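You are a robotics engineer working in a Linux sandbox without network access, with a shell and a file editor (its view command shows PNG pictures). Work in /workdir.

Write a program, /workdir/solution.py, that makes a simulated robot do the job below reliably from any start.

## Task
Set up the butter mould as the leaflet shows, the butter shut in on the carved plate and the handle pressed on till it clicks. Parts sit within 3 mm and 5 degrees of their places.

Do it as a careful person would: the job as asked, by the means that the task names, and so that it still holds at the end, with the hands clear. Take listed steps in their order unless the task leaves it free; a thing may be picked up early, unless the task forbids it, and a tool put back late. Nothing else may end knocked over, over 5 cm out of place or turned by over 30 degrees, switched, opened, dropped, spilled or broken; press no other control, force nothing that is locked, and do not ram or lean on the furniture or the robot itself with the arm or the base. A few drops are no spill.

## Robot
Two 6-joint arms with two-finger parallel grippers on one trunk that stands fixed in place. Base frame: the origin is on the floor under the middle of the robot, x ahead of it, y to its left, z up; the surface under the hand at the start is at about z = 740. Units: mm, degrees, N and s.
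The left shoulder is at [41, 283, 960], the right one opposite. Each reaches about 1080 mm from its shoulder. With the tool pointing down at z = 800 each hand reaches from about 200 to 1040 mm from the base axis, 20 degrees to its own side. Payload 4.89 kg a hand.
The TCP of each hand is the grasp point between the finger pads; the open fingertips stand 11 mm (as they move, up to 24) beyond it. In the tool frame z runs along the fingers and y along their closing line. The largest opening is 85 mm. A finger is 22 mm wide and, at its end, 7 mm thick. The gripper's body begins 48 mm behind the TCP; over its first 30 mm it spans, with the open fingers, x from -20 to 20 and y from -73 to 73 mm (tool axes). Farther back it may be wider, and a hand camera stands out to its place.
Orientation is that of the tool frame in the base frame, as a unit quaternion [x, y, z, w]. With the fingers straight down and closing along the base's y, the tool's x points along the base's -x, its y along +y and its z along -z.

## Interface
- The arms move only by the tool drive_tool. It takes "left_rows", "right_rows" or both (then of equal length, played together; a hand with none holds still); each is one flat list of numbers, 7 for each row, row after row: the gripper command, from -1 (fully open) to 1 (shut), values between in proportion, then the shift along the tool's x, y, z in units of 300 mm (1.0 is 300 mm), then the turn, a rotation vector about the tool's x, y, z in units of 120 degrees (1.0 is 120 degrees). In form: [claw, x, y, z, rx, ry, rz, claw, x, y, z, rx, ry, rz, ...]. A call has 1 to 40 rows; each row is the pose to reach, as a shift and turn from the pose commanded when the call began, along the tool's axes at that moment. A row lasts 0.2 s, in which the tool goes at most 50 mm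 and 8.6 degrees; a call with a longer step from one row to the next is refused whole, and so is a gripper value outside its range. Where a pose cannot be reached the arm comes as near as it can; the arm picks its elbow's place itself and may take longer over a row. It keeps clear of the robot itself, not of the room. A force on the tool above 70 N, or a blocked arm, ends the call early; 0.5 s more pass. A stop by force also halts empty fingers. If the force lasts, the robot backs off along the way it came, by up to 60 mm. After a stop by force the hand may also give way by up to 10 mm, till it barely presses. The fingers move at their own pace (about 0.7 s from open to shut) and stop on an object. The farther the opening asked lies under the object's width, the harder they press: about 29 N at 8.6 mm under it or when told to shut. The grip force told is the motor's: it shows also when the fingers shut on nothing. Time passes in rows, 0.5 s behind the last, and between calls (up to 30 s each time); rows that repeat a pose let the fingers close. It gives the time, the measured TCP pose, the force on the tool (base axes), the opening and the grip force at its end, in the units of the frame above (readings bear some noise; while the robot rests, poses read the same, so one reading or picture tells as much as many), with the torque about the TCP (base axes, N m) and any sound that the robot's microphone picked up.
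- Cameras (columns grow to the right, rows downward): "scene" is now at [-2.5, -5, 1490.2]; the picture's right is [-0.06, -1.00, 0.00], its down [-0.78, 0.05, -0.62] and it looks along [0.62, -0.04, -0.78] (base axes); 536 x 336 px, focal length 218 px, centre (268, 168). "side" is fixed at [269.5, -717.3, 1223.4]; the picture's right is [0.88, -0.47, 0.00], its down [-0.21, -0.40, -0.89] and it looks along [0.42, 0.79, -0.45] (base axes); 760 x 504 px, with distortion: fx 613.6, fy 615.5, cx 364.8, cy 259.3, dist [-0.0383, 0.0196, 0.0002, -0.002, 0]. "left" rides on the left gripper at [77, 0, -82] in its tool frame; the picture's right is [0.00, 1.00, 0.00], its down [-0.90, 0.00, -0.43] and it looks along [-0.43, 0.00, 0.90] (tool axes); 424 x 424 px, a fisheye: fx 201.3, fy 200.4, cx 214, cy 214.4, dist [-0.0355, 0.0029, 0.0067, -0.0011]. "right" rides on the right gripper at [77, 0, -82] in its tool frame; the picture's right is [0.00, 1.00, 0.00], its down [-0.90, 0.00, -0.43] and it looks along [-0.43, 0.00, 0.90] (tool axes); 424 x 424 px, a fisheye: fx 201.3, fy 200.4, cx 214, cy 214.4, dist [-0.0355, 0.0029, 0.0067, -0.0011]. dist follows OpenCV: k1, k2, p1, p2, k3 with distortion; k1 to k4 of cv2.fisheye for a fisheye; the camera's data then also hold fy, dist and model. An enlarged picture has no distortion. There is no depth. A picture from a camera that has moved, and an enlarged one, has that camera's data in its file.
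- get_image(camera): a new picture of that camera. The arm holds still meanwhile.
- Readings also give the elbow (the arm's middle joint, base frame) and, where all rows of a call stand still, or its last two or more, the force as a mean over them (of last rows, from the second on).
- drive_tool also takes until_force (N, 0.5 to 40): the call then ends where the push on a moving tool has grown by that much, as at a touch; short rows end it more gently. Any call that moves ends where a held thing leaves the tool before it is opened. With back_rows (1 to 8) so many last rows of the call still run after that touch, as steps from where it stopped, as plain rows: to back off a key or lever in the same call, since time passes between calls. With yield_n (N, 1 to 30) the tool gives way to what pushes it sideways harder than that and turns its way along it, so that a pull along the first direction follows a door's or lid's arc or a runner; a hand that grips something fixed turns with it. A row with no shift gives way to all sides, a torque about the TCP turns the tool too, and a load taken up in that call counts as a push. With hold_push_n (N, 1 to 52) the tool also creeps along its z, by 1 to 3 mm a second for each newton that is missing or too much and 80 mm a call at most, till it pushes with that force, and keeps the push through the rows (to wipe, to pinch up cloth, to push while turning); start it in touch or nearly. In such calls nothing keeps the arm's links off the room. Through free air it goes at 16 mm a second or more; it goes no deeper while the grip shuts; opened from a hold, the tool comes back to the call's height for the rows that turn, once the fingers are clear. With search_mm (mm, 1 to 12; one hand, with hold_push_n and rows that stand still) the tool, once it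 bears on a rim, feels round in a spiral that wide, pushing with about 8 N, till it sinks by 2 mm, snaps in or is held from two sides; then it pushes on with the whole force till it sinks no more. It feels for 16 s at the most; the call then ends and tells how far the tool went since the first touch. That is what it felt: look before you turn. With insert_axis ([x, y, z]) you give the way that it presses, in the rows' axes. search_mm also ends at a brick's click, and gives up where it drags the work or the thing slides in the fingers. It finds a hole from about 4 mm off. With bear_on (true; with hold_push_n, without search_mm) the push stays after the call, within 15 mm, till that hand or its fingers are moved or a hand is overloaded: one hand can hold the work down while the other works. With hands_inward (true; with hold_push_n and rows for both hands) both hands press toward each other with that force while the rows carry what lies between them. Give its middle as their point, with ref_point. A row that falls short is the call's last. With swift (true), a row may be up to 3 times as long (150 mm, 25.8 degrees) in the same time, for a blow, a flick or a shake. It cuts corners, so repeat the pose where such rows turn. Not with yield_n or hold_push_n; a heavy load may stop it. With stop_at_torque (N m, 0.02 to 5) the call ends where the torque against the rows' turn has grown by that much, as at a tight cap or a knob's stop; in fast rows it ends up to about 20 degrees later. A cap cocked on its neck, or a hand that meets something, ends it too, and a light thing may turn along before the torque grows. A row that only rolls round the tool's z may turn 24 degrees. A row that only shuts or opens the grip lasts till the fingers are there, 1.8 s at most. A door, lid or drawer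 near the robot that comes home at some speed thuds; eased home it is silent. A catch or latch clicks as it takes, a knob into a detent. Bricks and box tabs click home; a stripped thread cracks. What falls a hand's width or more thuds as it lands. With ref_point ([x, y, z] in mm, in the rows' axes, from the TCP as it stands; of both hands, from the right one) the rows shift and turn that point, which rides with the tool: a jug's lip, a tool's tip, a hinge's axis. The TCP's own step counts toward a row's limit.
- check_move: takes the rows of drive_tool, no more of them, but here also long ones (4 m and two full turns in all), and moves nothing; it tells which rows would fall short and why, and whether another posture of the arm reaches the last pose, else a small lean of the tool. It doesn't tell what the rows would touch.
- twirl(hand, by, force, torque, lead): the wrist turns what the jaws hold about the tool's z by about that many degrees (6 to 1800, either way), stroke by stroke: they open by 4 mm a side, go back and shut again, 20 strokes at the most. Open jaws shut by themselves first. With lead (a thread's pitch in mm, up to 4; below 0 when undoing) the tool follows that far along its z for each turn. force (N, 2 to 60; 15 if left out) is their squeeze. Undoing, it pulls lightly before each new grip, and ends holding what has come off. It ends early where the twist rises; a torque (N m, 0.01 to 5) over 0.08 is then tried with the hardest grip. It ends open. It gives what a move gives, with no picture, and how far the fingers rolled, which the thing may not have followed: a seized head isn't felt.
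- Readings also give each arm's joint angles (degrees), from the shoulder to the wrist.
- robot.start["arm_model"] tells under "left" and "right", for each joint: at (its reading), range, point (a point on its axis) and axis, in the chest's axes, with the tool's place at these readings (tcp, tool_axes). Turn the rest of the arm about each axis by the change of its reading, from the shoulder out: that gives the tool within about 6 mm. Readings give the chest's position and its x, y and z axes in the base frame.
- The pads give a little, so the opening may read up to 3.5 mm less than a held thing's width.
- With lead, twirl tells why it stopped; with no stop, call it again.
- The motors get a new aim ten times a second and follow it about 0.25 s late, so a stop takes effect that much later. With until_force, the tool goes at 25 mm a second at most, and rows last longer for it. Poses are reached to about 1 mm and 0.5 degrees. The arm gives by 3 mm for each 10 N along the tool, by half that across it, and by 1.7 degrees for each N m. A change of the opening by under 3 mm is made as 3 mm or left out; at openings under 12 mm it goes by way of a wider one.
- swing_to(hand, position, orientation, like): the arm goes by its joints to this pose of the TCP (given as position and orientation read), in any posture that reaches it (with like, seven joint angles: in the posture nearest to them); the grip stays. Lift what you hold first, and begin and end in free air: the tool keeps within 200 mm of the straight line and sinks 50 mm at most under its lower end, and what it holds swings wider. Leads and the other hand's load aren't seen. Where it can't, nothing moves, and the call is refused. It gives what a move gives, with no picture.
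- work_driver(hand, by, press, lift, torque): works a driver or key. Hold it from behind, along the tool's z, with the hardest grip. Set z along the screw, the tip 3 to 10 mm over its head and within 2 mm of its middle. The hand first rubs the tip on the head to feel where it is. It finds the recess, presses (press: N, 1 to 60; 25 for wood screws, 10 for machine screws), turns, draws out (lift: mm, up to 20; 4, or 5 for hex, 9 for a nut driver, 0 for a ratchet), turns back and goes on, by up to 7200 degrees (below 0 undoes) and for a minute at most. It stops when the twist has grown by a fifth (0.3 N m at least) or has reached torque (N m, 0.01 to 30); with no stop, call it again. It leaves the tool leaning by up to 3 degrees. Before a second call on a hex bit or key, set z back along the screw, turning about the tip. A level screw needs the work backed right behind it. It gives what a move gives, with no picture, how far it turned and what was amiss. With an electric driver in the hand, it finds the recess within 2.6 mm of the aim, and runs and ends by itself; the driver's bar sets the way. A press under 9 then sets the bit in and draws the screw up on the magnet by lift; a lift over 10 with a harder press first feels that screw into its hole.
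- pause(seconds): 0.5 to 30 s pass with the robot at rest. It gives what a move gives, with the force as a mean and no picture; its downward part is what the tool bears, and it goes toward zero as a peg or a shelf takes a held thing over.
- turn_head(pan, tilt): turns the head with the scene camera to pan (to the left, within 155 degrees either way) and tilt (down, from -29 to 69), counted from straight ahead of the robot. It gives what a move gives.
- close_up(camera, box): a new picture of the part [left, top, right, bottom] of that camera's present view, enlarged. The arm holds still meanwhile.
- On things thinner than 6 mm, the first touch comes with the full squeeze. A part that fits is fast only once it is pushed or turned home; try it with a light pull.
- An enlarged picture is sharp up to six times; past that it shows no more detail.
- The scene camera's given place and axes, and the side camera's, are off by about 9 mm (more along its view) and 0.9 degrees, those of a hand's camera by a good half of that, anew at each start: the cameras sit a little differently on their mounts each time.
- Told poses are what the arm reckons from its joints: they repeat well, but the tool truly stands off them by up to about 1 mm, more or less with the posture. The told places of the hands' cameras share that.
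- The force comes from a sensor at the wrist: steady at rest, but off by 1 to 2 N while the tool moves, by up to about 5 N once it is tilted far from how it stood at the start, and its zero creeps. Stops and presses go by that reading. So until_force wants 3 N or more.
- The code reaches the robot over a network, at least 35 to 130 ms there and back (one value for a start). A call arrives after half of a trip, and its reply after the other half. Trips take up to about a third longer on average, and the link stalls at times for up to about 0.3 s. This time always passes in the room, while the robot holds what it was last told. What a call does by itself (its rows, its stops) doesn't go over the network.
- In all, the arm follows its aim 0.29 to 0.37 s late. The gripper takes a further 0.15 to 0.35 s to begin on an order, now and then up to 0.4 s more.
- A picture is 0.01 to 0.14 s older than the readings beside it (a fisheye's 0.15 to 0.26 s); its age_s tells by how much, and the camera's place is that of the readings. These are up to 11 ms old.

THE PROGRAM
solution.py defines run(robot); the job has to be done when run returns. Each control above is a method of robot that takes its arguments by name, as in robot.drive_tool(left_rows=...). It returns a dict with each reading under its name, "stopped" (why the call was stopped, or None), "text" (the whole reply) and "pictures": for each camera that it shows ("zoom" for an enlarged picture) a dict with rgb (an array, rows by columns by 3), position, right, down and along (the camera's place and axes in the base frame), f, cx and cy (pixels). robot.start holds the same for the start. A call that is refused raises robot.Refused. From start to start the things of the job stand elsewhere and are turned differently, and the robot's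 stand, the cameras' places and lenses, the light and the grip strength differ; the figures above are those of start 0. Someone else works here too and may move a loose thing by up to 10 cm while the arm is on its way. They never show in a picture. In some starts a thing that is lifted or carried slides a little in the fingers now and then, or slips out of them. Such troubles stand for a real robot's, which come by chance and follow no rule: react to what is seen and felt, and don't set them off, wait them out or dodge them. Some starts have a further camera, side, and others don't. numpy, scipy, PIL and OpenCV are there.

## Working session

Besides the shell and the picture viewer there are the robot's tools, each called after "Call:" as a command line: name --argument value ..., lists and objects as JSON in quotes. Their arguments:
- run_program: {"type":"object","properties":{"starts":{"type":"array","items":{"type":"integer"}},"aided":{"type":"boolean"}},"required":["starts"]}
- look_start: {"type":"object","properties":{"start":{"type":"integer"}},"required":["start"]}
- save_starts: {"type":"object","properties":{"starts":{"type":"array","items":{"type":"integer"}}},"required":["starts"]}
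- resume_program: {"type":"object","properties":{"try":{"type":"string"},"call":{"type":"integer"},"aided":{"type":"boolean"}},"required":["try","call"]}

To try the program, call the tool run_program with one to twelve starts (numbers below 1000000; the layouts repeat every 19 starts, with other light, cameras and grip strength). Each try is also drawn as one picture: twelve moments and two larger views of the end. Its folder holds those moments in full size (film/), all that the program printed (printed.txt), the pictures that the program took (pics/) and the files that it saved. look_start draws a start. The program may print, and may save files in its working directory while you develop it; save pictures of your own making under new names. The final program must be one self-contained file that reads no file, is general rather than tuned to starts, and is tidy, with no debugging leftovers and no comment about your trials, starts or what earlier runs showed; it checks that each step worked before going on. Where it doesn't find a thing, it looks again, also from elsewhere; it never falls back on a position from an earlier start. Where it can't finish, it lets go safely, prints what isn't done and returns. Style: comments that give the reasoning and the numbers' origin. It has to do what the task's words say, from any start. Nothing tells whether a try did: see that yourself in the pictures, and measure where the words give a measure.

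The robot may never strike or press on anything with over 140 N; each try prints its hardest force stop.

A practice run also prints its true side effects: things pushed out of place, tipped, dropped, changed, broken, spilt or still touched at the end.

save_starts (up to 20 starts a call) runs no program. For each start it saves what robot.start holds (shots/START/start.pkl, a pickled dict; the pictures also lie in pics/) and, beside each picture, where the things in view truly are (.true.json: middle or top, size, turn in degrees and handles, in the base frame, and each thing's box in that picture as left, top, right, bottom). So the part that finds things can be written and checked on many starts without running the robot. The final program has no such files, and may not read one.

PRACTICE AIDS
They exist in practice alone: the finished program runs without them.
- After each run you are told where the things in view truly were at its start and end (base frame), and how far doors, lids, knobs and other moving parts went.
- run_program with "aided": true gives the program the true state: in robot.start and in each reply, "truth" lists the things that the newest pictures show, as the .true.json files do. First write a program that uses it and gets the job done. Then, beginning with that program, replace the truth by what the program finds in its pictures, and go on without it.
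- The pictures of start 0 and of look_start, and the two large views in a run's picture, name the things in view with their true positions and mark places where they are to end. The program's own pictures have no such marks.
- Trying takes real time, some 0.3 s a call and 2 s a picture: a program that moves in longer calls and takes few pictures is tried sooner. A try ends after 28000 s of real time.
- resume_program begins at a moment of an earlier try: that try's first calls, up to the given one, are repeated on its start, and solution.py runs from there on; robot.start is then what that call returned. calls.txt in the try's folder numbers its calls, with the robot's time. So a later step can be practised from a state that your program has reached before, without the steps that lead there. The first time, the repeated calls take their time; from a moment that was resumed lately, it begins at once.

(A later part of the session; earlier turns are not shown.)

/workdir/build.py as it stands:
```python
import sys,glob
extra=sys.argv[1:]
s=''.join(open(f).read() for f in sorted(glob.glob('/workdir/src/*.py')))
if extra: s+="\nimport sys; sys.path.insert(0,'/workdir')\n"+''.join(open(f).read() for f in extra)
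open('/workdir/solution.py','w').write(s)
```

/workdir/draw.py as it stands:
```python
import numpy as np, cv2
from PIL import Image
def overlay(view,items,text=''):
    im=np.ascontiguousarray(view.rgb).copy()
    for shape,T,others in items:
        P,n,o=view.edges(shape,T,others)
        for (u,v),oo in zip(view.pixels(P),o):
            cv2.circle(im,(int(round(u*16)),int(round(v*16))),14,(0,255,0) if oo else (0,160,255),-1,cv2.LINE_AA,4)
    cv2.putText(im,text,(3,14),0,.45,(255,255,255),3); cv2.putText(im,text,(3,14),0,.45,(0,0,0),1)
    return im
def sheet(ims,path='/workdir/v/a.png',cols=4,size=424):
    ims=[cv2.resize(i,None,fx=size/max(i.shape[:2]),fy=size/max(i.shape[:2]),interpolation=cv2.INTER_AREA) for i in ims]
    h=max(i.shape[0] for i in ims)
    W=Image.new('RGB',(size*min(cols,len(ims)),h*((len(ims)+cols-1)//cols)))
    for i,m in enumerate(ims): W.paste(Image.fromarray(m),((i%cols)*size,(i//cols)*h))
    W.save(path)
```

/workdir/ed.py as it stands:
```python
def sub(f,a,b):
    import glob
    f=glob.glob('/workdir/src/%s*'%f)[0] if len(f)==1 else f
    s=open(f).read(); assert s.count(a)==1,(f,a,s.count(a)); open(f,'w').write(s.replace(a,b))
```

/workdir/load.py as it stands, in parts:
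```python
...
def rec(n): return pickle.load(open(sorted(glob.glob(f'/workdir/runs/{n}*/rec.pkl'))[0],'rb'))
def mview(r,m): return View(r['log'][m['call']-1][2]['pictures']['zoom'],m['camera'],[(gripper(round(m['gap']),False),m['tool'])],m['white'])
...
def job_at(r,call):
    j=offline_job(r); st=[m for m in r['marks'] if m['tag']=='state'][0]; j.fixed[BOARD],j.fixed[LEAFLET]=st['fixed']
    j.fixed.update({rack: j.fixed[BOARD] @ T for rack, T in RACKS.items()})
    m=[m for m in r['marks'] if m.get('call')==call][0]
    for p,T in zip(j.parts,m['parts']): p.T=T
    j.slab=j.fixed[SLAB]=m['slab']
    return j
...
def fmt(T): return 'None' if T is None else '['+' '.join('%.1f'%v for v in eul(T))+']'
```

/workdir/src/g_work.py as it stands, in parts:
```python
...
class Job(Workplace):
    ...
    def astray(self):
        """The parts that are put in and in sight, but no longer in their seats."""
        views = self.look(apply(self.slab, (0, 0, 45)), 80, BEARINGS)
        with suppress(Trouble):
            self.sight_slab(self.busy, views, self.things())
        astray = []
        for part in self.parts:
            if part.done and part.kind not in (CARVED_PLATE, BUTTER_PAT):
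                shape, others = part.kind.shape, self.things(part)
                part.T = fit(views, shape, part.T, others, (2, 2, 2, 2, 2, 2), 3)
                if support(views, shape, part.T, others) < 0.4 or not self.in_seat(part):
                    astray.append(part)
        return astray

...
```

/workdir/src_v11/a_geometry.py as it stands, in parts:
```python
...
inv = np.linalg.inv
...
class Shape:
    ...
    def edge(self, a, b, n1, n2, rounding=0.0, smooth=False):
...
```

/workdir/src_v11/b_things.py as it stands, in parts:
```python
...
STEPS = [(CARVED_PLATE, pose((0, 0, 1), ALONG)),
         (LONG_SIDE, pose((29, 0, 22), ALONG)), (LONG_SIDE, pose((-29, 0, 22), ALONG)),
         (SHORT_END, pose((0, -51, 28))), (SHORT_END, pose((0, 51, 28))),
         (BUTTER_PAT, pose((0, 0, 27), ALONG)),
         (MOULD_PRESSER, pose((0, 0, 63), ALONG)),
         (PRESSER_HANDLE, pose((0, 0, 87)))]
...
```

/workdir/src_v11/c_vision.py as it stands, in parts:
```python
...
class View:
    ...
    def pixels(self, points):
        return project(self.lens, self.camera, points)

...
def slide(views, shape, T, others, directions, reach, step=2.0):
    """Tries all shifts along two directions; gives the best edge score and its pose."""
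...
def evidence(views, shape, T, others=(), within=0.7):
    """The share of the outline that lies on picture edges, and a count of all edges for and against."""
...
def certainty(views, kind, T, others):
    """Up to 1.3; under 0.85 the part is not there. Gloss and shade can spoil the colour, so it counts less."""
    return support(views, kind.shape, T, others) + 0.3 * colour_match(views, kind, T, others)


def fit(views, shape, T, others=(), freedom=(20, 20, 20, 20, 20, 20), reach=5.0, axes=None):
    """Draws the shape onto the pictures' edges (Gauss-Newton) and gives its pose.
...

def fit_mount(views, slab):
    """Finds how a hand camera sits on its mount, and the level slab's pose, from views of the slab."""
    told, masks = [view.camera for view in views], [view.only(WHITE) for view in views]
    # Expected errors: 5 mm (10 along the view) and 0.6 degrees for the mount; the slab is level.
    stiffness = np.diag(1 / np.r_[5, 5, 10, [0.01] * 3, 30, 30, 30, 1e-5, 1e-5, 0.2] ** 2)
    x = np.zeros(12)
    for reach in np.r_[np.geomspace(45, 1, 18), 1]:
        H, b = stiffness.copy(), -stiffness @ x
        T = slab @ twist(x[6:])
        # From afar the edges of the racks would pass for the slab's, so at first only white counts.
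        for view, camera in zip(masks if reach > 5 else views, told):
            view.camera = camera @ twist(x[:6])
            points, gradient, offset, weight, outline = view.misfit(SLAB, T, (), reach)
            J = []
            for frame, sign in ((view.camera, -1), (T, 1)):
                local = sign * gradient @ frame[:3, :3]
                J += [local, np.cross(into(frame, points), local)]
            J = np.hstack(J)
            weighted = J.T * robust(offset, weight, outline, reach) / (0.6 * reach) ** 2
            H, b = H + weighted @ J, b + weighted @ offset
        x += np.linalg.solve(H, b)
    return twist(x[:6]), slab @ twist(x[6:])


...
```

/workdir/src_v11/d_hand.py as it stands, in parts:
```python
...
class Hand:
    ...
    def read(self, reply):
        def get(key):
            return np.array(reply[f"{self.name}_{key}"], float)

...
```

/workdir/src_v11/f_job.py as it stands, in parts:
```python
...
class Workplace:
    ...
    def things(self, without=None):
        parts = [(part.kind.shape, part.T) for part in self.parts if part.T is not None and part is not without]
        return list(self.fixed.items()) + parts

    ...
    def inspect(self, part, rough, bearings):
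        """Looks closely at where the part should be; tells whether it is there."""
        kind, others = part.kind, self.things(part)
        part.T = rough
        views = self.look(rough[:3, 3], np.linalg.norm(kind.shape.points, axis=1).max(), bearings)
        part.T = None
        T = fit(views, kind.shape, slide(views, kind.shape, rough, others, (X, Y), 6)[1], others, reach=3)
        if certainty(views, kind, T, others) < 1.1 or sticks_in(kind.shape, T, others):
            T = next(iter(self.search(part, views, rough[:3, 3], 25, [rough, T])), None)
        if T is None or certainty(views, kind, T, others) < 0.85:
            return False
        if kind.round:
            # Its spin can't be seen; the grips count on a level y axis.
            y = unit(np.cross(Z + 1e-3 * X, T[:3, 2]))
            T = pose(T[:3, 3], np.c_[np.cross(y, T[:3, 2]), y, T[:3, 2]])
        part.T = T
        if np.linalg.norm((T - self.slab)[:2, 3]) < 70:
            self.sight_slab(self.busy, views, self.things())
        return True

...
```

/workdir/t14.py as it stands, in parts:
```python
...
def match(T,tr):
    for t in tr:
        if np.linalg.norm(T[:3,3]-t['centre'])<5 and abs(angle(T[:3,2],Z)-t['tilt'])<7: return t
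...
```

View /workdir/v/a.png

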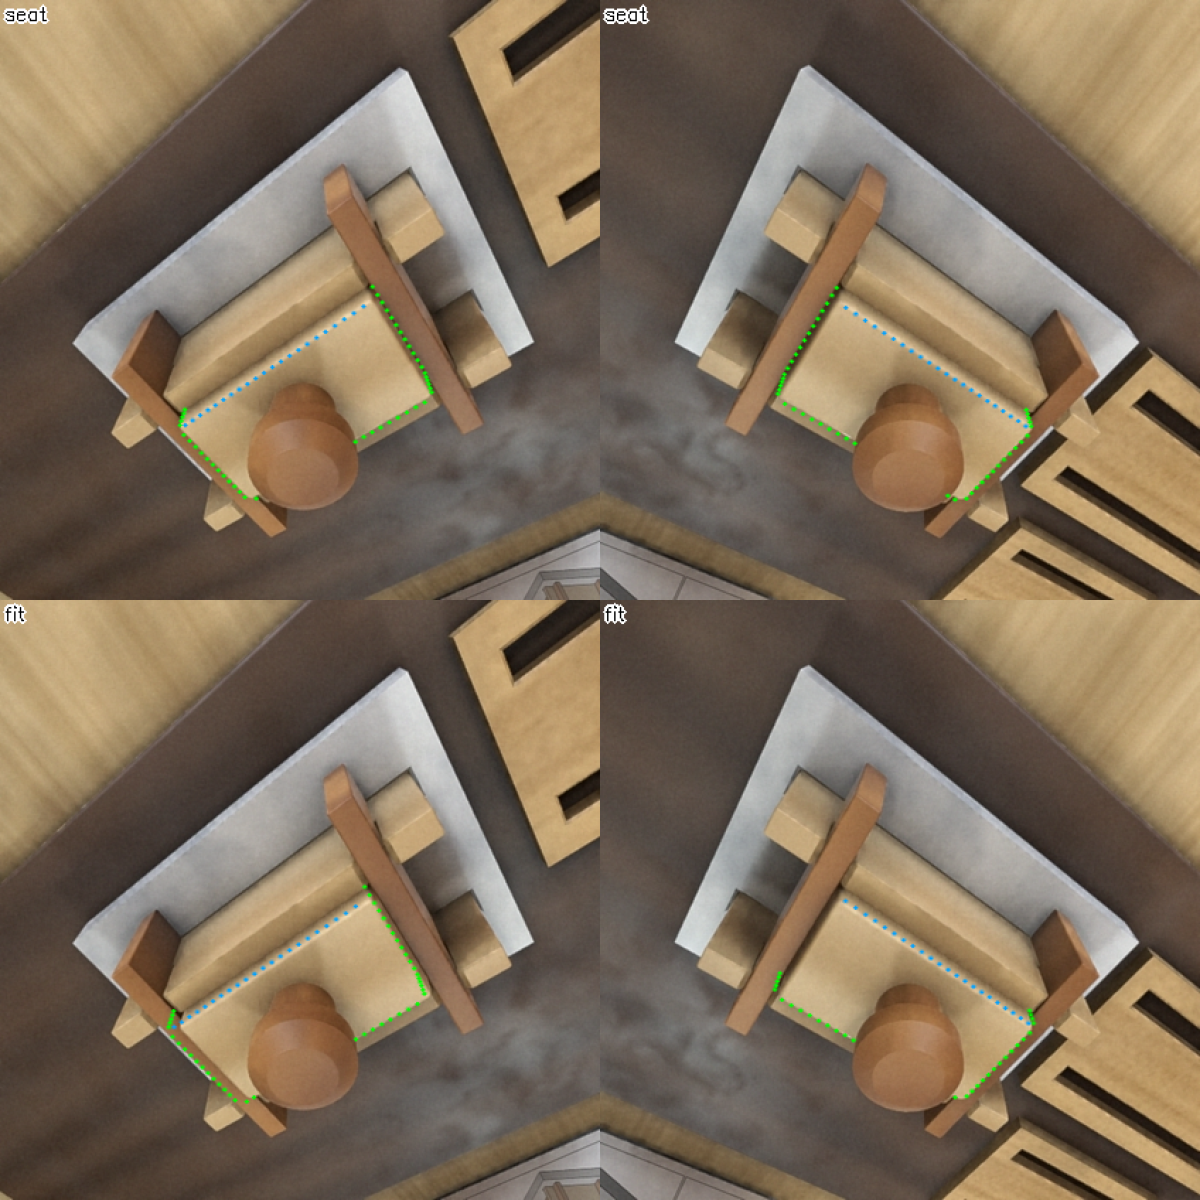

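```bash
cd /workdir && grep -n -E "presser|handle|sight_load|insert|square|press" runs/065_start3003/log.txt | tail -32 | cut -c1-250
cat > t71.py <<'E'
exec(open('load.py').read())
import os
# every inspect of a part: the present fit against a fit straight from the expected pose
for d in sorted(glob.glob('runs/0[456]*/rec.pkl')):
    n=d.split('/')[1]
    if not (n[:3] in ('047','059','060','065','041','042')): continue
    r=rec(n); ms=[m for m in r['marks'] if m.get('call')]
    groups=[]
    for m in ms:
        if m['tag'].endswith('inspect'):
            if groups and m['call']-groups[-1][-1]['call']<=3 and all((a is None)==(b is None) and (a is None or np.allclose(a,b)) for a,b in zip(m['parts'],groups[-1][-1]['parts'])): groups[-1].append(m)
            else: groups.append([m])
    out=[]
    for g in groups:
        j=job_at(r,g[0]['call']); 
        # the part looked at: the one nearest to where the cameras point
        views=[mview(r,m) for m in g]
        idx=[i for i,p in enumerate(j.parts) if p.T is not None and np.linalg.norm((p.T-j.slab@p.seat)[:3,3])<4]
        if not idx: continue
        p=j.parts[idx[-1]]
        px=views[0].pixels(p.T[:3,3]); h,w=views[0].rgb.shape[:2]
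        if np.hypot(px[0]-w/2,px[1]-h/2)>0.12*max(w,h) or p.kind.soft: continue
        o=j.things(p); s=p.kind.shape
        A=fit(views,s,slide(views,s,p.T,o,(X,Y),6)[1],o,reach=3); B=fit(views,s,p.T,o,reach=3)
        ea,eb=evidence(views,s,A,o),evidence(views,s,B,o)
        d_=np.linalg.norm((A-B)[:3,3])
        if d_>0.8: print(n,g[0]['call'],p.kind.name,'slid',fmt(inv(p.T)@A),np.round(ea,2),'direct',fmt(inv(p.T)@B),np.round(eb,2))
        out.append(d_)
    print(n,len(out),'max %.2f'%max(out+[0]),flush=True)
E
timeout 550 python3 t71.py
```

```text
47:130   256 sight_load held [-0.2 0.1 31.2 -179.9 0.3 -179.9] seat[-1.3 -0.3 79.3 -0.3 1.0 0.1] {'col': 0.51, 'sup': 0.97, 'rgb': '0.11 0.43 -0.56 -0.09 -1.00 -0.57'} F -0.6 sq 30.7 cpu 0
49:133   259 sight_load held [-0.3 0.1 31.0 -179.9 -0.3 -179.9] seat[0.5 0.3 62.7 0.1 0.7 0.1] {'col': 0.53, 'sup': 0.95, 'rgb': '0.10 0.43 -0.55 -0.08 -0.99 -0.59'} F -0.4 sq 30.8 cpu 1
51:137   266 sight_load held [-0.2 0.1 30.5 -179.9 -0.4 -179.9] seat[0.3 -0.5 -0.4 0.1 0.3 0.0] {'col': 0.49, 'sup': 0.98, 'rgb': '0.15 0.43 -0.56 -0.11 -1.04 -0.63'} F 3.6 sq 31.2 cpu 0
53:140   270 insert  cpu 2
58:157   304 sight_load held [-0.7 0.1 30.9 -179.9 -0.2 0.0] [830.4 149.1 809.5 -0.0 -0.0 90.0] {'col': 0.77, 'sup': 0.94, 'rgb': '0.36 0.47 -0.48 -0.25 -2.20 -0.87'} F -0.8 sq 31.0 cpu 0
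60:159   309 sight_load held [-0.5 0.1 30.8 -179.9 -0.5 0.1] seat[-0.4 -0.0 78.5 0.2 0.1 179.7] {'col': 0.32, 'sup': 0.98, 'rgb': '0.09 0.45 -0.53 -0.07 -1.07 -0.57'} F -0.6 sq 30.7 cpu 1
62:162   312 sight_load held [-0.7 0.1 30.7 -179.9 0.3 0.1] seat[0.5 0.2 62.9 0.1 -0.7 179.9] {'col': 0.42, 'sup': 0.97, 'rgb': '0.10 0.44 -0.52 -0.07 -1.04 -0.56'} F -0.1 sq 31.5 cpu 1
64:166   319 sight_load held [-0.7 0.1 30.6 -179.8 0.3 0.1] seat[0.2 -0.1 -0.6 -0.3 -0.3 179.9] {'col': 0.41, 'sup': 0.98, 'rgb': '0.14 0.44 -0.51 -0.10 -0.99 -0.56'} F 3.7 sq 31.3 cpu 1
66:169   323 insert  cpu 2
73:193   369 sight_load held [-0.1 0.3 24.6 -179.7 -0.0 179.8] [656.9 -330.2 798.5 -0.1 -0.1 11.0] {'col': 0.53, 'sup': 1.0, 'rgb': '0.03 0.10 -0.47 -0.12 -0.63 -0.06'} F -1.4 sq 2.8 cpu 1
75:195   374 sight_load held [-0.1 0.3 24.4 -179.5 -0.2 179.9] seat[0.3 -0.0 68.3 -0.3 -0.2 -0.1] {'col': 0.77, 'sup': 0.98, 'rgb': '0.07 0.18 -0.54 -0.43 -0.82 -0.02'} F -1.2 sq 3.4 cpu 0
77:198   377 sight_load held [-0.0 0.2 24.4 -179.5 -0.2 180.0] seat[-0.1 0.3 52.5 -0.2 -0.2 0.2] {'col': 0.76, 'sup': 1.0, 'rgb': '0.07 0.18 -0.54 -0.43 -0.81 -0.02'} F -1.2 sq 2.6 cpu 0
79:202   382 sight_load held [-0.1 0.3 24.4 -179.5 -0.3 179.9] seat[0.0 -0.4 28.5 -0.1 -0.1 0.2] {'col': 0.78, 'sup': 1.0, 'rgb': '0.07 0.18 -0.54 -0.43 -0.77 0.01'} F -1.1 sq 2.8 cpu 1
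81:205   385 insert  cpu 2
86:218   422 square_up right cpu 0
87:222   431 inspect presser True [829.3 -13.4 771.1 -0.1 -0.2 140.3] {'sup': 0.99, 'col': 0.98, 'rgb': '0.15 0.21 -0.37 -0.27 -0.47 -0.19'} cpu 0
89:229   448 sight_load held [-0.0 -0.0 14.1 -180.0 -0.5 -0.1] [829.3 -13.8 800.2 0.1 0.1 140.4] {'col': 0.95, 'sup': 0.92, 'rgb': '0.15 0.25 -0.40 -0.28 -0.58 -0.30'} F -1.0 sq 28.6 cpu 0
91:231   452 sight_load held [0.0 0.1 13.9 -179.9 -0.2 0.2] seat[0.5 -0.2 33.7 0.1 -0.5 -0.6] {'col': 0.95, 'sup': 0.99, 'rgb': '0.16 0.26 -0.37 -0.29 -1.13 -0.17'} F -1.5 sq 28.6 cpu 1
93:234   455 sight_load held [0.1 0.1 13.9 -179.8 -0.4 0.2] seat[0.1 0.6 17.9 0.2 0.2 -0.1] {'col': 0.93, 'sup': 0.98, 'rgb': '0.16 0.26 -0.38 -0.29 -1.26 -0.28'} F -0.6 sq 27.7 cpu 1
95:238   459 sight_load held [0.2 0.1 13.9 -179.7 -0.4 0.1] seat[0.8 -0.1 2.3 0.2 0.2 -0.0] {'col': 0.96, 'sup': 0.97, 'rgb': '0.15 0.26 -0.38 -0.29 -1.11 -0.15'} F -1.0 sq 28.6 cpu 0
97:241   462 insert  cpu 2
99:245   469 inspect presser True seat[-0.9 1.9 2.5 -0.3 1.0 -0.7] {'sup': 1.0} cpu 1
100:249   477 inspect handle True [459.6 -42.3 757.8 0.0 74.9 7.2] {'sup': 0.99, 'col': 0.96, 'rgb': '0.35 0.43 -0.52 -0.37 -0.91 -0.62'} cpu 0
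102:256   490 sight_load held [0.2 0.2 16.7 -180.0 30.6 -0.0] [459.1 -42.3 787.3 -1.2 -75.7 -171.7] {'col': 0.97, 'sup': 1.0, 'rgb': '0.32 0.42 -0.47 -0.25 -1.44 -0.60'} F -0.6 sq 30.8 cpu 1
104:258   496 sight_load held [0.3 0.3 16.6 -180.0 30.5 0.0] seat[-2.1 -0.4 38.1 0.0 0.1 -179.9] {'col': 0.92, 'sup': 0.97, 'rgb': '0.31 0.43 -0.50 -0.35 -1.12 -0.78'} F -0.6 sq 30.3 cpu 1
106:261   499 sight_load held [0.2 0.3 16.7 -180.0 30.5 0.0] seat[-1.8 -0.7 22.3 0.0 0.0 179.7] {'col': 0.92, 'sup': 0.98, 'rgb': '0.31 0.43 -0.50 -0.35 -1.15 -0.84'} F -0.2 sq 30.3 cpu 1
108:265   503 sight_load held [0.2 0.2 16.7 -179.9 30.5 0.0] seat[-1.1 -0.5 11.7 -0.1 0.3 179.7] {'col': 0.92, 'sup': 1.0, 'rgb': '0.31 0.42 -0.48 -0.34 -1.12 -0.78'} F -0.4 sq 30.1 cpu 1
110:268   506 insert  cpu 2
112:272   513 inspect handle True seat[-1.3 -0.8 1.1 -0.0 0.3 -160.7] {'sup': 1.0} cpu 1
114:277   522 press True cpu 0
116:283   535 square_up right cpu 0
119:293   564 astray ['presser', 'seat[-0.1 -0.7 -0.5 -1.4 0.0 -0.0]', 'seat[0.0 0.2 -0.5 0.3 -0.3 0.1]', 'seat[-0.1 0.1 -0.8 0.2 -0.1 0.1]', 'seat[0.3 0.3 -0.9 1.0 0.0 -0.1]', 'seat[0.1 -0.4 -0.5 -0.4 0.1 -180.0]', 'seat[-0.0 0.0 -0.0 0.0 0.0 -0.0]'
041_start104 1 max 0.00
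041_start106 1 max 0.00
041_start108 1 max 0.00
041_start116 1 max 0.00
041_start97 1 max 0.00
041_start99 1 max 0.00
042_start101 0 max 0.00
042_start102 1 max 0.00
042_start105 0 max 0.00
042_start107 1 max 0.01
042_start95 0 max 0.00
047_start1001 1 max 0.00
047_start1002 1 max 0.00
047_start1003 0 max 0.00
047_start1004 1 max 0.00
047_start1005 1 max 0.00
047_start1006 2 max 0.00
059_start2058 1 max 0.00
059_start2059 1 max 0.00
059_start2065 1 max 0.00
059_start2138 1 max 0.02
059_start2187 1 max 0.00
059_start2190 1 max 0.00
060_start2032 1 max 0.00
060_start2103 1 max 0.00
060_start2120 1 max 0.00
060_start2122 1 max 0.00
060_start2165 1 max 0.02
060_start2195 1 max 0.00
065_start2165 1 max 0.00
065_start3001 2 max 0.04
065_start3003 1 max 0.00
065_start3013 1 max 0.02
065_start3014 1 max 0.03
065_start3016 1 max 0.00
```

```bash
cd /workdir && cat > t71.py <<'E'
exec(open('load.py').read())
import os,re
K={k.name:k for k,_ in STEPS}
runs=[d.split('/')[1] for d in sorted(glob.glob('runs/0[3456]*/rec.pkl'))]
runs=[n for n in runs if n[:3] in ('039','041','042','047','059','060','065')]
for n in runs[int(sys.argv[1])::2]:
    r=rec(n); ms=[m for m in r['marks'] if m.get('call') and m['tag'].endswith('inspect')]
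    for l in open(f'runs/{n}/log.txt'):
        g=re.match(r'\s*(\d+)\s+\d+ inspect (presser|handle|carved plate|long side|short end) True seat',l)
        if not g: continue
        c=int(g[1]); grp=[m for m in ms if c-4<=m['call']<=c][-2:]
        if len(grp)<2: continue
        j=job_at(r,grp[0]['call']); views=[mview(r,m) for m in grp]
        ps=[p for p in j.parts if p.kind.name==g[2] and p.T is not None and np.linalg.norm((p.T-j.slab@p.seat)[:3,3])<6]
        if not ps: continue
        p=ps[-1]; o=j.things(p); s=p.kind.shape
        A=fit(views,s,slide(views,s,p.T,o,(X,Y),6)[1],o,reach=3); B=fit(views,s,p.T,o,reach=3); C=fit(views,s,p.T,o,(2,2,1,2,2,2),reach=2)
        e=[evidence(views,s,T,o) for T in (A,B,C)]
        off=[np.linalg.norm((T-p.T)[:3,3]) for T in (A,B,C)]
        if g[2]=='presser' or max(off)>2 and g[2]!='handle':
            print(n,c,g[2],*[f'| {(inv(p.T)@T)[:3,3].round(1)} {ev[0]:.2f} {ev[1]:.0f}' for T,ev in zip((A,B,C),e)],flush=True)
E
(timeout 570 python3 t71.py 0 > /tmp/o0 2>&1 &); timeout 570 python3 t71.py 1 > /tmp/o1 2>&1; sleep 5; sort /tmp/o0 /tmp/o1
```

```text
039_start100 384 presser | [-0.4 -1.1 -0.1] 0.96 152 | [-0.4 -1.1 -0.1] 0.96 152 | [-0.4 -1.1 -0.1] 0.96 151
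039_start103 272 presser | [ 0.9 -1.  -0.9] 0.96 149 | [ 0.9 -1.  -0.9] 0.96 149 | [ 0.7 -0.7 -0.5] 0.93 137
039_start109 242 presser | [ 0.7  0.  -0.5] 0.91 142 | [ 0.7  0.  -0.5] 0.91 142 | [ 0.6  0.  -0.4] 0.92 142
039_start113 267 presser | [-1.  -0.5 -0.2] 0.86 114 | [-1.  -0.5 -0.2] 0.86 114 | [-0.7 -0.1 -0.8] 0.77 104
039_start98 270 presser | [ 0.6  0.6 -0.7] 0.90 151 | [ 0.6  0.6 -0.7] 0.90 151 | [ 0.6  0.6 -0.6] 0.90 150
041_start104 248 presser | [-0.  -1.1 -0.4] 0.94 142 | [-0.  -1.1 -0.4] 0.94 139 | [-0.  -1.1 -0.4] 0.94 139
041_start106 263 presser | [-0.5  0.4 -1. ] 0.92 129 | [-0.5  0.4 -1. ] 0.92 129 | [-0.5  0.4 -0.9] 0.91 128
041_start108 245 presser | [ 0.4  0.2 -0.9] 0.94 149 | [ 0.4  0.2 -0.9] 0.94 149 | [ 0.4  0.2 -0.9] 0.94 148
041_start116 264 presser | [-1.1  0.1 -0.8] 0.96 132 | [-1.1  0.1 -0.8] 0.96 132 | [-1.1  0.  -0.6] 0.96 134
041_start97 269 presser | [-0.8  0.1 -0.6] 0.90 130 | [-0.8  0.1 -0.6] 0.90 130 | [-0.8  0.  -0.5] 0.91 130
041_start99 241 presser | [-0.1 -0.9 -1.1] 0.92 141 | [-0.1 -0.9 -1.1] 0.92 141 | [-0.1 -0.9 -1. ] 0.92 143
042_start101 155 long side | [ 0.2 -1.9  0.8] 0.46 -17 | [-0.1 -0.  -1.6] 0.48 -6 | [-0.1 -0.5 -0.6] 0.46 -15
042_start101 178 long side | [-0.4 -2.2 -0.8] 0.46 -12 | [-0.4 -0.  -1.7] 0.46 -23 | [-0.4 -0.4 -0.5] 0.44 -23
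042_start101 201 long side | [-0.3 -2.3  0.3] 0.49 -21 | [-0.2 -0.7 -1.2] 0.47 -10 | [-0.2 -0.7 -0.2] 0.45 -20
042_start101 224 long side | [-0.2 -1.9 -0.7] 0.47 -16 | [-0.  -0.6 -1.1] 0.43 -21 | [-0.3 -0.5 -0.4] 0.44 -24
042_start101 270 long side | [-1.9 -2.1  0.3] 0.52 -0 | [ 0.2 -0.6 -1. ] 0.46 -21 | [ 0.2 -0.6 -0.2] 0.43 -24
042_start101 323 long side | [-0.4 -1.8 -1. ] 0.48 -4 | [-0.5 -0.5 -1. ] 0.48 -2 | [-0.5 -0.6 -0.4] 0.47 -10
042_start101 346 long side | [-0.7 -2.2 -0.6] 0.48 -22 | [-0.3 -0.5 -1.3] 0.46 -27 | [-0.  -0.6 -0.4] 0.42 -47
042_start101 369 long side | [-0.7 -2.4  0.3] 0.50 -7 | [-0.7 -0.2 -1.5] 0.46 -10 | [-0.3 -0.4 -0.8] 0.43 -18
042_start101 415 long side | [-0.7 -2.3  0. ] 0.48 -20 | [-0.6 -0.5 -1.3] 0.46 -18 | [-0.3 -0.8 -0.4] 0.43 -26
042_start101 438 long side | [-0.6 -1.7 -1.1] 0.50 -11 | [-0.5 -0.6 -1.1] 0.48 -13 | [-0.1 -0.7 -0.4] 0.47 -28
042_start101 461 long side | [-0.4 -2.8 -0.1] 0.52 -12 | [-0.4 -0.5 -0.3] 0.51 -10 | [-0.4 -0.5 -0.2] 0.51 -14
042_start102 284 presser | [ 0.2 -0.  -0.8] 0.93 154 | [ 0.2 -0.  -0.8] 0.93 154 | [ 0.2 -0.  -0.7] 0.93 151
042_start107 583 presser | [0.3 0.6 0.3] 0.97 140 | [0.3 0.6 0.3] 0.97 140 | [0.3 0.6 0.3] 0.96 139
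042_start95 622 short end | [ 1.5 -0.2 -1.6] 0.94 141 | [ 1.5 -0.2 -1.6] 0.93 139 | [ 1.5 -0.2 -1.5] 0.93 140
042_start95 650 short end | [-1.4 -0.3 -1.5] 0.97 143 | [-1.4 -0.3 -1.5] 0.97 143 | [-1.4 -0.3 -1.3] 0.97 142
047_start1001 247 presser | [-0.3 -0.1 -0.8] 0.92 131 | [-0.3 -0.1 -0.8] 0.92 131 | [-0.3 -0.1 -0.7] 0.92 130
047_start1002 244 presser | [ 0.2 -0.8 -1. ] 0.90 142 | [ 0.2 -0.8 -1. ] 0.90 142 | [ 0.2 -0.8 -0.9] 0.91 142
047_start1004 321 presser | [ 0.5 -0.1 -1.5] 0.90 133 | [ 0.5 -0.1 -1.5] 0.90 133 | [ 0.5 -0.1 -1.4] 0.91 132
047_start1005 244 presser | [-0.2  1.1 -1.4] 0.85 108 | [-0.1  1.  -1.2] 0.86 111 | [-0.1  1.1 -1.1] 0.85 108
047_start1006 293 presser | [ 0.3  0.3 -0.8] 0.91 126 | [ 0.3  0.3 -0.8] 0.91 126 | [ 0.3  0.3 -0.8] 0.91 127
059_start2058 330 presser | [-0.8  0.7 -0.3] 0.93 136 | [-0.8  0.7 -0.3] 0.93 136 | [-0.8  0.7 -0.3] 0.93 136
059_start2059 245 presser | [ 0.2  0.2 -0.8] 0.96 156 | [ 0.2  0.2 -0.8] 0.96 156 | [ 0.2  0.2 -0.7] 0.95 153
059_start2065 269 presser | [-0.1 -0.4 -0.7] 0.98 143 | [-0.1 -0.4 -0.7] 0.98 143 | [-0.1 -0.4 -0.6] 0.99 144
059_start2138 244 presser | [-0.1 -0.  -0.5] 0.95 144 | [-0.1 -0.  -0.5] 0.95 144 | [-0.  -0.  -0.5] 0.95 144
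059_start2187 290 presser | [ 0.   1.  -0.4] 0.94 144 | [ 0.   1.  -0.4] 0.94 144 | [ 0.   1.  -0.4] 0.94 143
059_start2190 293 presser | [-0.3 -0.6 -2.6] 0.90 138 | [-0.3 -0.6 -2.6] 0.90 138 | [-0.2 -0.5 -2.4] 0.89 135
059_start2190 64 carved plate | [-0.  -0.8 -2.1] 1.00 103 | [-0.  -0.8 -2.1] 1.00 103 | [ 0.2 -0.1 -1. ] 0.85 109
060_start2032 245 presser | [-0.8 -0.7  0.7] 0.92 122 | [-0.8 -0.7  0.7] 0.92 122 | [-0.7 -0.6  0.6] 0.93 121
060_start2103 246 presser | [ 0.5  0.8 -0.8] 0.91 133 | [ 0.5  0.8 -0.8] 0.91 133 | [ 0.5  0.8 -0.7] 0.92 133
060_start2120 243 presser | [ 0.7  0.2 -1. ] 0.92 139 | [ 0.7  0.2 -1. ] 0.92 139 | [ 0.7  0.2 -0.9] 0.92 138
060_start2122 269 presser | [ 0.8 -1.3 -0.5] 0.98 155 | [ 0.8 -1.2 -0.5] 0.98 154 | [ 0.7 -1.1 -0.5] 0.99 141
060_start2165 245 presser | [-0.  -0.4 -0.4] 0.97 149 | [-0.  -0.4 -0.4] 0.97 149 | [-0.  -0.4 -0.4] 0.98 149
060_start2195 293 presser | [ 0.6  0.1 -0.6] 0.95 153 | [ 0.6  0.1 -0.6] 0.95 153 | [ 0.6  0.1 -0.5] 0.95 153
065_start2165 245 presser | [ 0.1 -0.9 -0.5] 0.92 138 | [ 0.1 -0.9 -0.5] 0.92 138 | [ 0.1 -0.9 -0.5] 0.92 139
065_start3001 245 presser | [-1.4 -0.5  0.1] 0.91 124 | [-0.5  0.7 -2. ] 0.77 107 | [-0.3  0.5 -1.3] 0.80 100
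065_start3003 145 short end | [ 0.9  1.5 -1.3] 0.95 132 | [ 0.9  1.5 -1.3] 0.95 133 | [ 0.9  1.4 -1.2] 0.96 133
065_start3003 245 presser | [-0.3  2.1  2.6] 0.82 98 | [ 1.   0.5 -0.4] 0.94 132 | [0.1 0.6 0.1] 0.70 73
065_start3013 268 presser | [ 0.9 -0.1 -0.6] 0.93 135 | [ 0.9 -0.1 -0.6] 0.93 135 | [ 0.9 -0.  -0.5] 0.93 136
065_start3014 268 presser | [ 0.6 -0.3 -0.4] 0.90 128 | [ 0.6 -0.3 -0.4] 0.90 128 | [ 0.6 -0.3 -0.4] 0.90 128
```

```bash
cd /workdir && python3 - <<'E'
import glob,re,numpy as np,collections
D=collections.defaultdict(list)
for f in sorted(glob.glob('runs/0[456]*/log.txt')):
    n=f.split('/')[1]
    if n[:3] not in ('041','047','058','059','060','065'): continue
    for l in open(f):
        g=re.match(r'\s*(\d+)\s+\d+ inspect (presser|handle|carved plate|long side|short end|butter) True seat\[([^\]]*)\]',l)
        if g: D[g[2]].append((n,int(g[1]),*map(float,g[3].split())))
        if ' astray ' in l:
            for k,s in zip(['plate','side','side','end','end','butter','presser','handle'],re.findall(r'seat\[([^\]]*)\]',l)):
                if k not in('plate','butter'): D['astray '+k].append((n,0,*map(float,s.split())))
for k,v in D.items():
    a=np.array([x[2:] for x in v]); h=np.hypot(a[:,0],a[:,1])
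    print(k,len(v),'xy pct',np.percentile(h,[50,90,100]).round(1),'z',np.percentile(a[:,2],[0,5,50,95,100]).round(1), 'tilt',np.abs((a[:,3:5]+90)%180-90).max().round(1))
    for x,hh in zip(v,h):
        if k!='butter' and (hh>2.2 or abs(x[4])>2.2): print('     ',x)
E
```

```text
carved plate 34 xy pct [0.5 0.9 1. ] z [-1.  -0.9 -0.5 -0.1  0. ] tilt 2.3
long side 68 xy pct [0.4 0.7 0.9] z [-0.8 -0.7 -0.4 -0.2  0.2] tilt 0.8
short end 68 xy pct [0.4 0.7 1.1] z [-1.2 -1.  -0.4 -0.   0.3] tilt 0.5
astray side 136 xy pct [0.3 0.6 1. ] z [-1.2 -0.9 -0.6 -0.3 -0.1] tilt 1.1
astray end 136 xy pct [0.4 0.8 1.4] z [-1.5 -1.3 -0.8 -0.3 -0.1] tilt 2.2
butter 36 xy pct [2.1 3.2 4. ] z [-5.2 -1.2 -0.4  3.7  6.3] tilt 83.0
presser 34 xy pct [0.5 1.1 2.1] z [-1.5 -1.3 -0.8 -0.5  2.5] tilt 1.0
      ('065_start3003', 245, -0.9, 1.9, 2.5, -0.3, 1.0, -0.7)
handle 34 xy pct [0.9 1.3 2. ] z [0.2 0.5 1.  1.5 1.6] tilt 0.9
astray presser 34 xy pct [0.7 1.2 3.6] z [-1.6 -1.5 -1.2 -0.9  3.5] tilt 2.0
      ('065_start3003', 0, -2.0, 3.0, 3.5, 0.2, 0.8, -0.5)
astray handle 34 xy pct [0.7 1.2 1.4] z [-1.  -1.  -0.4  0.   0.3] tilt 0.4
```

```bash
cd /workdir && PYTHONPATH=. python3 - <<'E'
from ed import sub
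sub('c','''def fit_mount(views, slab):
''','''def best_fit(views, shape, starts, others, **how):
    """The best of the fits from these starts; among things side by side, one may settle on a neighbour's edge."""
    return max((fit(views, shape, T, others, **how) for T in starts),
               key=lambda T: evidence(views, shape, T, others)[1])


def fit_mount(views, slab):
''')
sub('f','''        T = fit(views, kind.shape, slide(views, kind.shape, rough, others, (X, Y), 6)[1], others, reach=3)
''','''        _, slid = slide(views, kind.shape, rough, others, (X, Y), 6)
        T = best_fit(views, kind.shape, (slid, rough), others, reach=3)
''')
sub('g','''                part.T = fit(views, shape, part.T, others, (2, 2, 2, 2, 2, 2), 3)
''','''                part.T = best_fit(views, shape, (part.T, self.slab @ part.seat), others, freedom=(2,) * 6, reach=3)
''')
E
cat > t72.py <<'E'
exec(open('load.py').read())
import re
# every logged inspect that succeeded: the old fit against the best of two
runs=[d.split('/')[1] for d in sorted(glob.glob('runs/0[456]*/rec.pkl'))]
runs=[n for n in runs if n[:3] in ('047','059','060','065')]
for n in runs[int(sys.argv[1])::2]:
    r=rec(n); ms=[m for m in r['marks'] if m.get('call') and m['tag'].endswith('inspect')]; cnt=0; prev=0
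    for l in open(f'runs/{n}/log.txt'):
        g=re.match(r'\s*(\d+)\s+\d+ inspect (presser|handle|carved plate|long side|short end|butter) (True|False) (\S*\[[^\]]*\])?',l)
        if not g: continue
        c=int(g[1]); grp=[m for m in ms if max(prev,c-7)<m['call']<=c]; prev=c
        if len(grp)<2: continue
        j=job_at(r,grp[0]['call']); views=[mview(r,m) for m in grp]
        ps=[p for p in j.parts if p.kind.name==g[2] and p.T is not None]
        def offc(p):
            return sum(np.linalg.norm(v.pixels(p.T[:3,3])-np.array(v.rgb.shape[1::-1])/2) for v in views)
        p=min(ps,key=offc); o=j.things(p); s=p.kind.shape
        slid=slide(views,s,p.T,o,(X,Y),6)[1]
        A=fit(views,s,slid,o,reach=3); B=best_fit(views,s,(slid,p.T),o,reach=3); cnt+=1
        if np.linalg.norm((A-B)[:3,3])>0.7:
            print(n,c,g[2],g[3],g[4],*[f'| {(T-p.T)[:3,3].round(1)} cert {certainty(views,p.kind,T,o):.2f} {evidence(views,s,T,o)[1]:.0f}' for T in (A,B)],flush=True)
    print(n,cnt,flush=True)
E
(timeout 570 python3 t72.py 0 > /tmp/o0 2>&1 &); timeout 570 python3 t72.py 1 > /tmp/o1 2>&1; sleep 8; sort /tmp/o0 /tmp/o1
```

```text
047_start1001 16
047_start1002 17
047_start1003 0
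047_start1004 19
047_start1005 16
047_start1005 211 butter True seat[-0.3 2.0 -0.9 1.1 -0.3 179.8] | [-2.   0.  -0.7] cert 1.29 100 | [ 1.1  0.1 -0.8] cert 1.20 110
047_start1006 21
059_start2058 21
059_start2059 16
059_start2065 17
059_start2138 16
059_start2138 211 butter True seat[-2.2 0.4 0.1 -2.9 0.2 179.9] | [-0.2 -1.9  0.2] cert 1.20 116 | [-0.4  0.2  1.2] cert 1.19 123
059_start2187 20
059_start2187 257 butter True seat[1.2 2.3 -0.3 0.4 0.1 0.0] | [-2.3  1.  -0.2] cert 1.25 94 | [ 1.1  0.9 -0.5] cert 1.18 124
059_start2190 18
060_start2032 17
060_start2032 210 butter True seat[-0.3 2.5 -0.1 1.3 -2.0 1.1] | [-2.5  0.2 -0.2] cert 1.18 69 | [ 0.5  0.3 -0.5] cert 1.11 88
060_start2103 16
060_start2103 211 butter True seat[-2.0 0.1 -0.0 1.9 0.2 0.1] | [-0.2 -2.3  0.3] cert 1.25 119 | [-0.7  0.1  2. ] cert 1.21 121
060_start2120 16
060_start2122 18
060_start2122 234 butter True seat[0.4 -1.2 -1.1 -3.7 -0.4 179.9] | [ 1.   0.2 -1. ] cert 1.15 89 | [-0.4  0.2  0.5] cert 1.24 136
060_start2165 17
060_start2165 210 butter True seat[1.7 0.3 -0.4 1.1 -0.2 0.3] | [-0.2  1.7 -0.2] cert 1.10 110 | [-0.7 -0.6  2.6] cert 1.22 144
060_start2195 19
060_start2195 260 butter True seat[-0.4 -2.1 -0.7 178.9 -0.9 179.1] | [ 2.2 -0.1 -0.7] cert 1.22 95 | [-0.4 -0.  -0.6] cert 1.21 117
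065_start2165 17
065_start3001 17
065_start3003 16
065_start3003 245 presser True seat[-0.9 1.9 2.5 -0.3 1.0 -0.7] | [-2.1 -0.3  2.6] cert 1.11 98 | [-0.5  1.  -0.4] cert 1.23 132
065_start3013 18
065_start3013 235 butter True seat[0.2 2.0 -0.4 -0.1 0.9 -0.4] | [-2.3  0.8 -0.4] cert 1.29 99 | [ 0.7  0.6 -0.6] cert 1.24 117
065_start3014 18
065_start3016 19
065_start3016 211 butter True seat[-1.7 0.2 -0.2 1.9 -1.0 0.0] | [ 0.  -1.6 -0. ] cert 1.26 131 | [-0.3  0.5  1.3] cert 1.28 144
```

```bash
cd /workdir && python3 build.py && rm -rf src_v12 && cp -r src src_v12 && cp solution.py final_v12.py && awk 'length>120' solution.py | wc -l && python3 -m pyflakes solution.py 2>/dev/null; python3 -c "import ast;ast.parse(open('solution.py').read())"
```

```text
0
```

Call:
run_program --starts '[3018,3019,3020,3021,3022,3023]'

```text
start 3018: the program ran to its end; ended at 552 s after 293 calls; force stops 0; side effects: none; picture: runs/066_start3018/film.png
truly, at the start (base frame, mm): carved plate middle [977.0, -222.0, 761.0], turned 81.0 degrees; long mould side middle [745.0, 150.0, 786.0], turned -90.0 degrees; short mould end middle [870.0, 150.0, 780.0], turned -90.0 degrees; long mould side middle [805.0, 150.0, 786.0], turned -90.0 degrees; short mould end middle [930.0, 150.0, 780.0], turned -90.0 degrees; cold butter pat middle [856.0, -217.0, 769.0], turned -34.0 degrees; mould presser middle [728.0, -244.0, 771.0], turned 7.0 degrees; presser handle middle [828.0, -323.0, 773.0], turned 119.0 degrees; grooved marble slab middle [785.0, -50.0, 765.0], turned -90.0 degrees; butter board middle [835.0, -50.0, 752.0], turned -90.0 degrees
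truly, at the end (base frame, mm): carved plate middle [785.0, -51.0, 779.0], turned 90.0 degrees; long mould side middle [756.0, -50.0, 800.0], turned -90.0 degrees; short mould end middle [785.0, -101.0, 806.0], turned 180.0 degrees; long mould side middle [814.0, -50.0, 800.0], turned -90.0 degrees; short mould end middle [785.0, 0.0, 806.0], turned 0.0 degrees; cold butter pat middle [784.0, -49.0, 805.0], turned -90.0 degrees; mould presser middle [785.0, -50.0, 841.0], turned 90.0 degrees; presser handle middle [785.0, -50.0, 865.0], turned 120.0 degrees
truly, parts that move: linen top drawer slides from 0 (shut) to 230 (open) mm: 0 at the start, 0 to 0 on the way, 0 at the end; linen second drawer slides from 0 (shut) to 230 (open) mm: -0 at the start, -0 to -0 on the way, -0 at the end
The mould is set up and the handle has clicked.

start 3019: the program ran to its end; ended at 550 s after 294 calls; force stops 0; side effects: none; picture: runs/066_start3019/film.png
truly, at the start (base frame, mm): carved plate middle [511.0, -186.0, 751.0], turned 114.0 degrees; long mould side middle [595.0, 150.0, 786.0], turned -90.0 degrees; short mould end middle [720.0, 150.0, 780.0], turned -90.0 degrees; long mould side middle [655.0, 150.0, 786.0], turned -90.0 degrees; short mould end middle [780.0, 150.0, 780.0], turned -90.0 degrees; cold butter pat middle [631.0, -193.0, 769.0], turned 178.0 degrees; mould presser middle [824.0, -166.0, 771.0], turned 12.0 degrees; presser handle middle [855.0, 73.0, 761.0], turned 174.0 degrees; butter board middle [685.0, -50.0, 752.0], turned -90.0 degrees; grooved marble slab middle [635.0, -50.0, 765.0], turned -90.0 degrees
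truly, at the end (base frame, mm): carved plate middle [635.0, -50.0, 779.0], turned 90.0 degrees; long mould side middle [606.0, -51.0, 800.0], turned -90.0 degrees; short mould end middle [636.0, -101.0, 806.0], turned -180.0 degrees; long mould side middle [664.0, -51.0, 800.0], turned -90.0 degrees; short mould end middle [635.0, 0.0, 806.0], turned 0.0 degrees; cold butter pat middle [636.0, -50.0, 805.0], turned 90.0 degrees; mould presser middle [636.0, -50.0, 841.0], turned 90.0 degrees; presser handle middle [636.0, -50.0, 865.0], turned 168.0 degrees
The mould is set up and the handle has clicked.

start 3020: the program ran to its end; ended at 664 s after 334 calls; force stops 0; side effects: none; picture: runs/066_start3020/film.png
truly, at the start (base frame, mm): carved plate middle [702.0, -169.0, 761.0], turned -101.0 degrees; long mould side middle [695.0, 300.0, 786.0], turned -90.0 degrees; short mould end middle [820.0, 300.0, 780.0], turned -90.0 degrees; long mould side middle [755.0, 300.0, 786.0], turned -90.0 degrees; short mould end middle [880.0, 300.0, 780.0], turned -90.0 degrees; cold butter pat middle [584.0, -70.0, 757.0], turned -149.0 degrees; mould presser middle [865.0, -107.0, 771.0], turned -73.0 degrees; presser handle middle [571.0, 97.0, 761.0], turned -31.0 degrees; grooved marble slab middle [735.0, 100.0, 765.0], turned -90.0 degrees
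truly, at the end (base frame, mm): carved plate middle [735.0, 100.0, 779.0], turned -90.0 degrees; long mould side middle [706.0, 99.0, 800.0], turned -90.0 degrees; short mould end middle [735.0, 49.0, 806.0], turned 0.0 degrees; long mould side middle [764.0, 99.0, 800.0], turned -90.0 degrees; short mould end middle [735.0, 150.0, 806.0], turned 0.0 degrees; cold butter pat middle [736.0, 99.0, 805.0], turned -90.0 degrees; mould presser middle [735.0, 100.0, 841.0], turned -90.0 degrees; presser handle middle [735.0, 100.0, 865.0], turned 57.0 degrees
truly, parts that move: linen top drawer slides from 0 (shut) to 230 (open) mm: 0 at the start, 0 to 0 on the way, 0 at the end
Looking again, as the carved plate is no longer where it was.
The mould is set up and the handle has clicked.

start 3021: the program ran to its end; ended at 604 s after 316 calls; force stops 0; side effects: none; picture: runs/066_start3021/film.png
truly, at the start (base frame, mm): carved plate middle [576.0, -236.0, 761.0], turned -107.0 degrees; long mould side middle [545.0, 150.0, 786.0], turned -90.0 degrees; short mould end middle [670.0, 150.0, 780.0], turned -90.0 degrees; long mould side middle [605.0, 150.0, 786.0], turned -90.0 degrees; short mould end middle [730.0, 150.0, 780.0], turned -90.0 degrees; cold butter pat middle [447.0, -267.0, 757.0], turned -90.0 degrees; mould presser middle [728.0, -9.0, 771.0], turned -129.0 degrees; presser handle middle [693.0, -252.0, 773.0], turned -82.0 degrees; grooved marble slab middle [585.0, -50.0, 765.0], turned -90.0 degrees; butter board middle [635.0, -50.0, 752.0], turned -90.0 degrees; butter mould leaflet middle [954.0, -79.0, 873.0], turned -86.0 degrees
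truly, at the end (base frame, mm): carved plate middle [585.0, -50.0, 779.0], turned -90.0 degrees; long mould side middle [556.0, -51.0, 800.0], turned -90.0 degrees; short mould end middle [585.0, -101.0, 806.0], turned 0.0 degrees; long mould side middle [614.0, -51.0, 800.0], turned -90.0 degrees; short mould end middle [585.0, 0.0, 806.0], turned 0.0 degrees; cold butter pat middle [584.0, -50.0, 805.0], turned -90.0 degrees; mould presser middle [585.0, -51.0, 841.0], turned -90.0 degrees; presser handle middle [585.0, -51.0, 865.0], turned -75.0 degrees
truly, parts that move: linen top drawer slides from 0 (shut) to 230 (open) mm: 0 at the start, 0 to 0 on the way, 0 at the end; linen second drawer slides from 0 (shut) to 230 (open) mm: -0 at the start, -0 to -0 on the way, -0 at the end
Looking again, as the carved plate is no longer where it was.
The mould is set up and the handle has clicked.

start 3022: the program ran to its end; ended at 617 s after 323 calls; force stops 0; side effects: none; picture: runs/066_start3022/film.png
truly, at the start (base frame, mm): carved plate middle [553.0, 89.0, 751.0], turned 39.0 degrees; long mould side middle [645.0, 150.0, 786.0], turned -90.0 degrees; short mould end middle [770.0, 150.0, 780.0], turned -90.0 degrees; long mould side middle [705.0, 150.0, 786.0], turned -90.0 degrees; short mould end middle [830.0, 150.0, 780.0], turned -90.0 degrees; cold butter pat middle [656.0, -331.0, 769.0], turned -169.0 degrees; mould presser middle [829.0, -15.0, 771.0], turned -40.0 degrees; presser handle middle [459.0, -44.0, 757.0], turned 108.0 degrees; grooved marble slab middle [685.0, -50.0, 765.0], turned -90.0 degrees; butter board middle [735.0, -50.0, 752.0], turned -90.0 degrees
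truly, at the end (base frame, mm): carved plate middle [685.0, -50.0, 779.0], turned 90.0 degrees; long mould side middle [656.0, -51.0, 800.0], turned -90.0 degrees; short mould end middle [685.0, -101.0, 806.0], turned 0.0 degrees; long mould side middle [714.0, -51.0, 800.0], turned -90.0 degrees; short mould end middle [685.0, 0.0, 806.0], turned 0.0 degrees; cold butter pat middle [685.0, -51.0, 805.0], turned -90.0 degrees; mould presser middle [685.0, -50.0, 841.0], turned -90.0 degrees; presser handle middle [685.0, -50.0, 865.0], turned 123.0 degrees
truly, parts that move: linen top drawer slides from 0 (shut) to 230 (open) mm: 0 at the start, 0 to 0 on the way, 0 at the end; linen second drawer slides from 0 (shut) to 230 (open) mm: -0 at the start, -0 to -0 on the way, -0 at the end
Looking again, as the presser is no longer where it was.
Looking again, as the presser is no longer where it was.
The mould is set up and the handle has clicked.

start 3023: the program ran to its end; ended at 562 s after 294 calls; force stops 0; side effects: none; picture: runs/066_start3023/film.png
truly, at the start (base frame, mm): carved plate middle [696.0, -134.0, 761.0], turned 168.0 degrees; long mould side middle [745.0, 250.0, 786.0], turned -90.0 degrees; short mould end middle [870.0, 250.0, 780.0], turned -90.0 degrees; long mould side middle [805.0, 250.0, 786.0], turned -90.0 degrees; short mould end middle [930.0, 250.0, 780.0], turned -90.0 degrees; cold butter pat middle [834.0, -92.0, 769.0], turned 14.0 degrees; mould presser middle [951.0, -215.0, 771.0], turned 180.0 degrees; presser handle middle [895.0, 13.0, 773.0], turned -144.0 degrees; grooved marble slab middle [785.0, 50.0, 765.0], turned -90.0 degrees
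truly, at the end (base frame, mm): carved plate middle [785.0, 50.0, 779.0], turned 90.0 degrees; long mould side middle [756.0, 49.0, 800.0], turned -90.0 degrees; short mould end middle [786.0, -1.0, 806.0], turned 0.0 degrees; long mould side middle [814.0, 49.0, 800.0], turned -90.0 degrees; short mould end middle [785.0, 100.0, 806.0], turned 180.0 degrees; cold butter pat middle [787.0, 50.0, 805.0], turned 90.0 degrees; mould presser middle [785.0, 49.0, 841.0], turned -90.0 degrees; presser handle middle [785.0, 49.0, 865.0], turned -145.0 degrees
truly, parts that move: linen top drawer slides from 0 (shut) to 230 (open) mm: 0 at the start, 0 to 0 on the way, 0 at the end; linen second drawer slides from 0 (shut) to 230 (open) mm: -0 at the start, -0 to -0 on the way, -0 at the end
The mould is set up and the handle has clicked.
```

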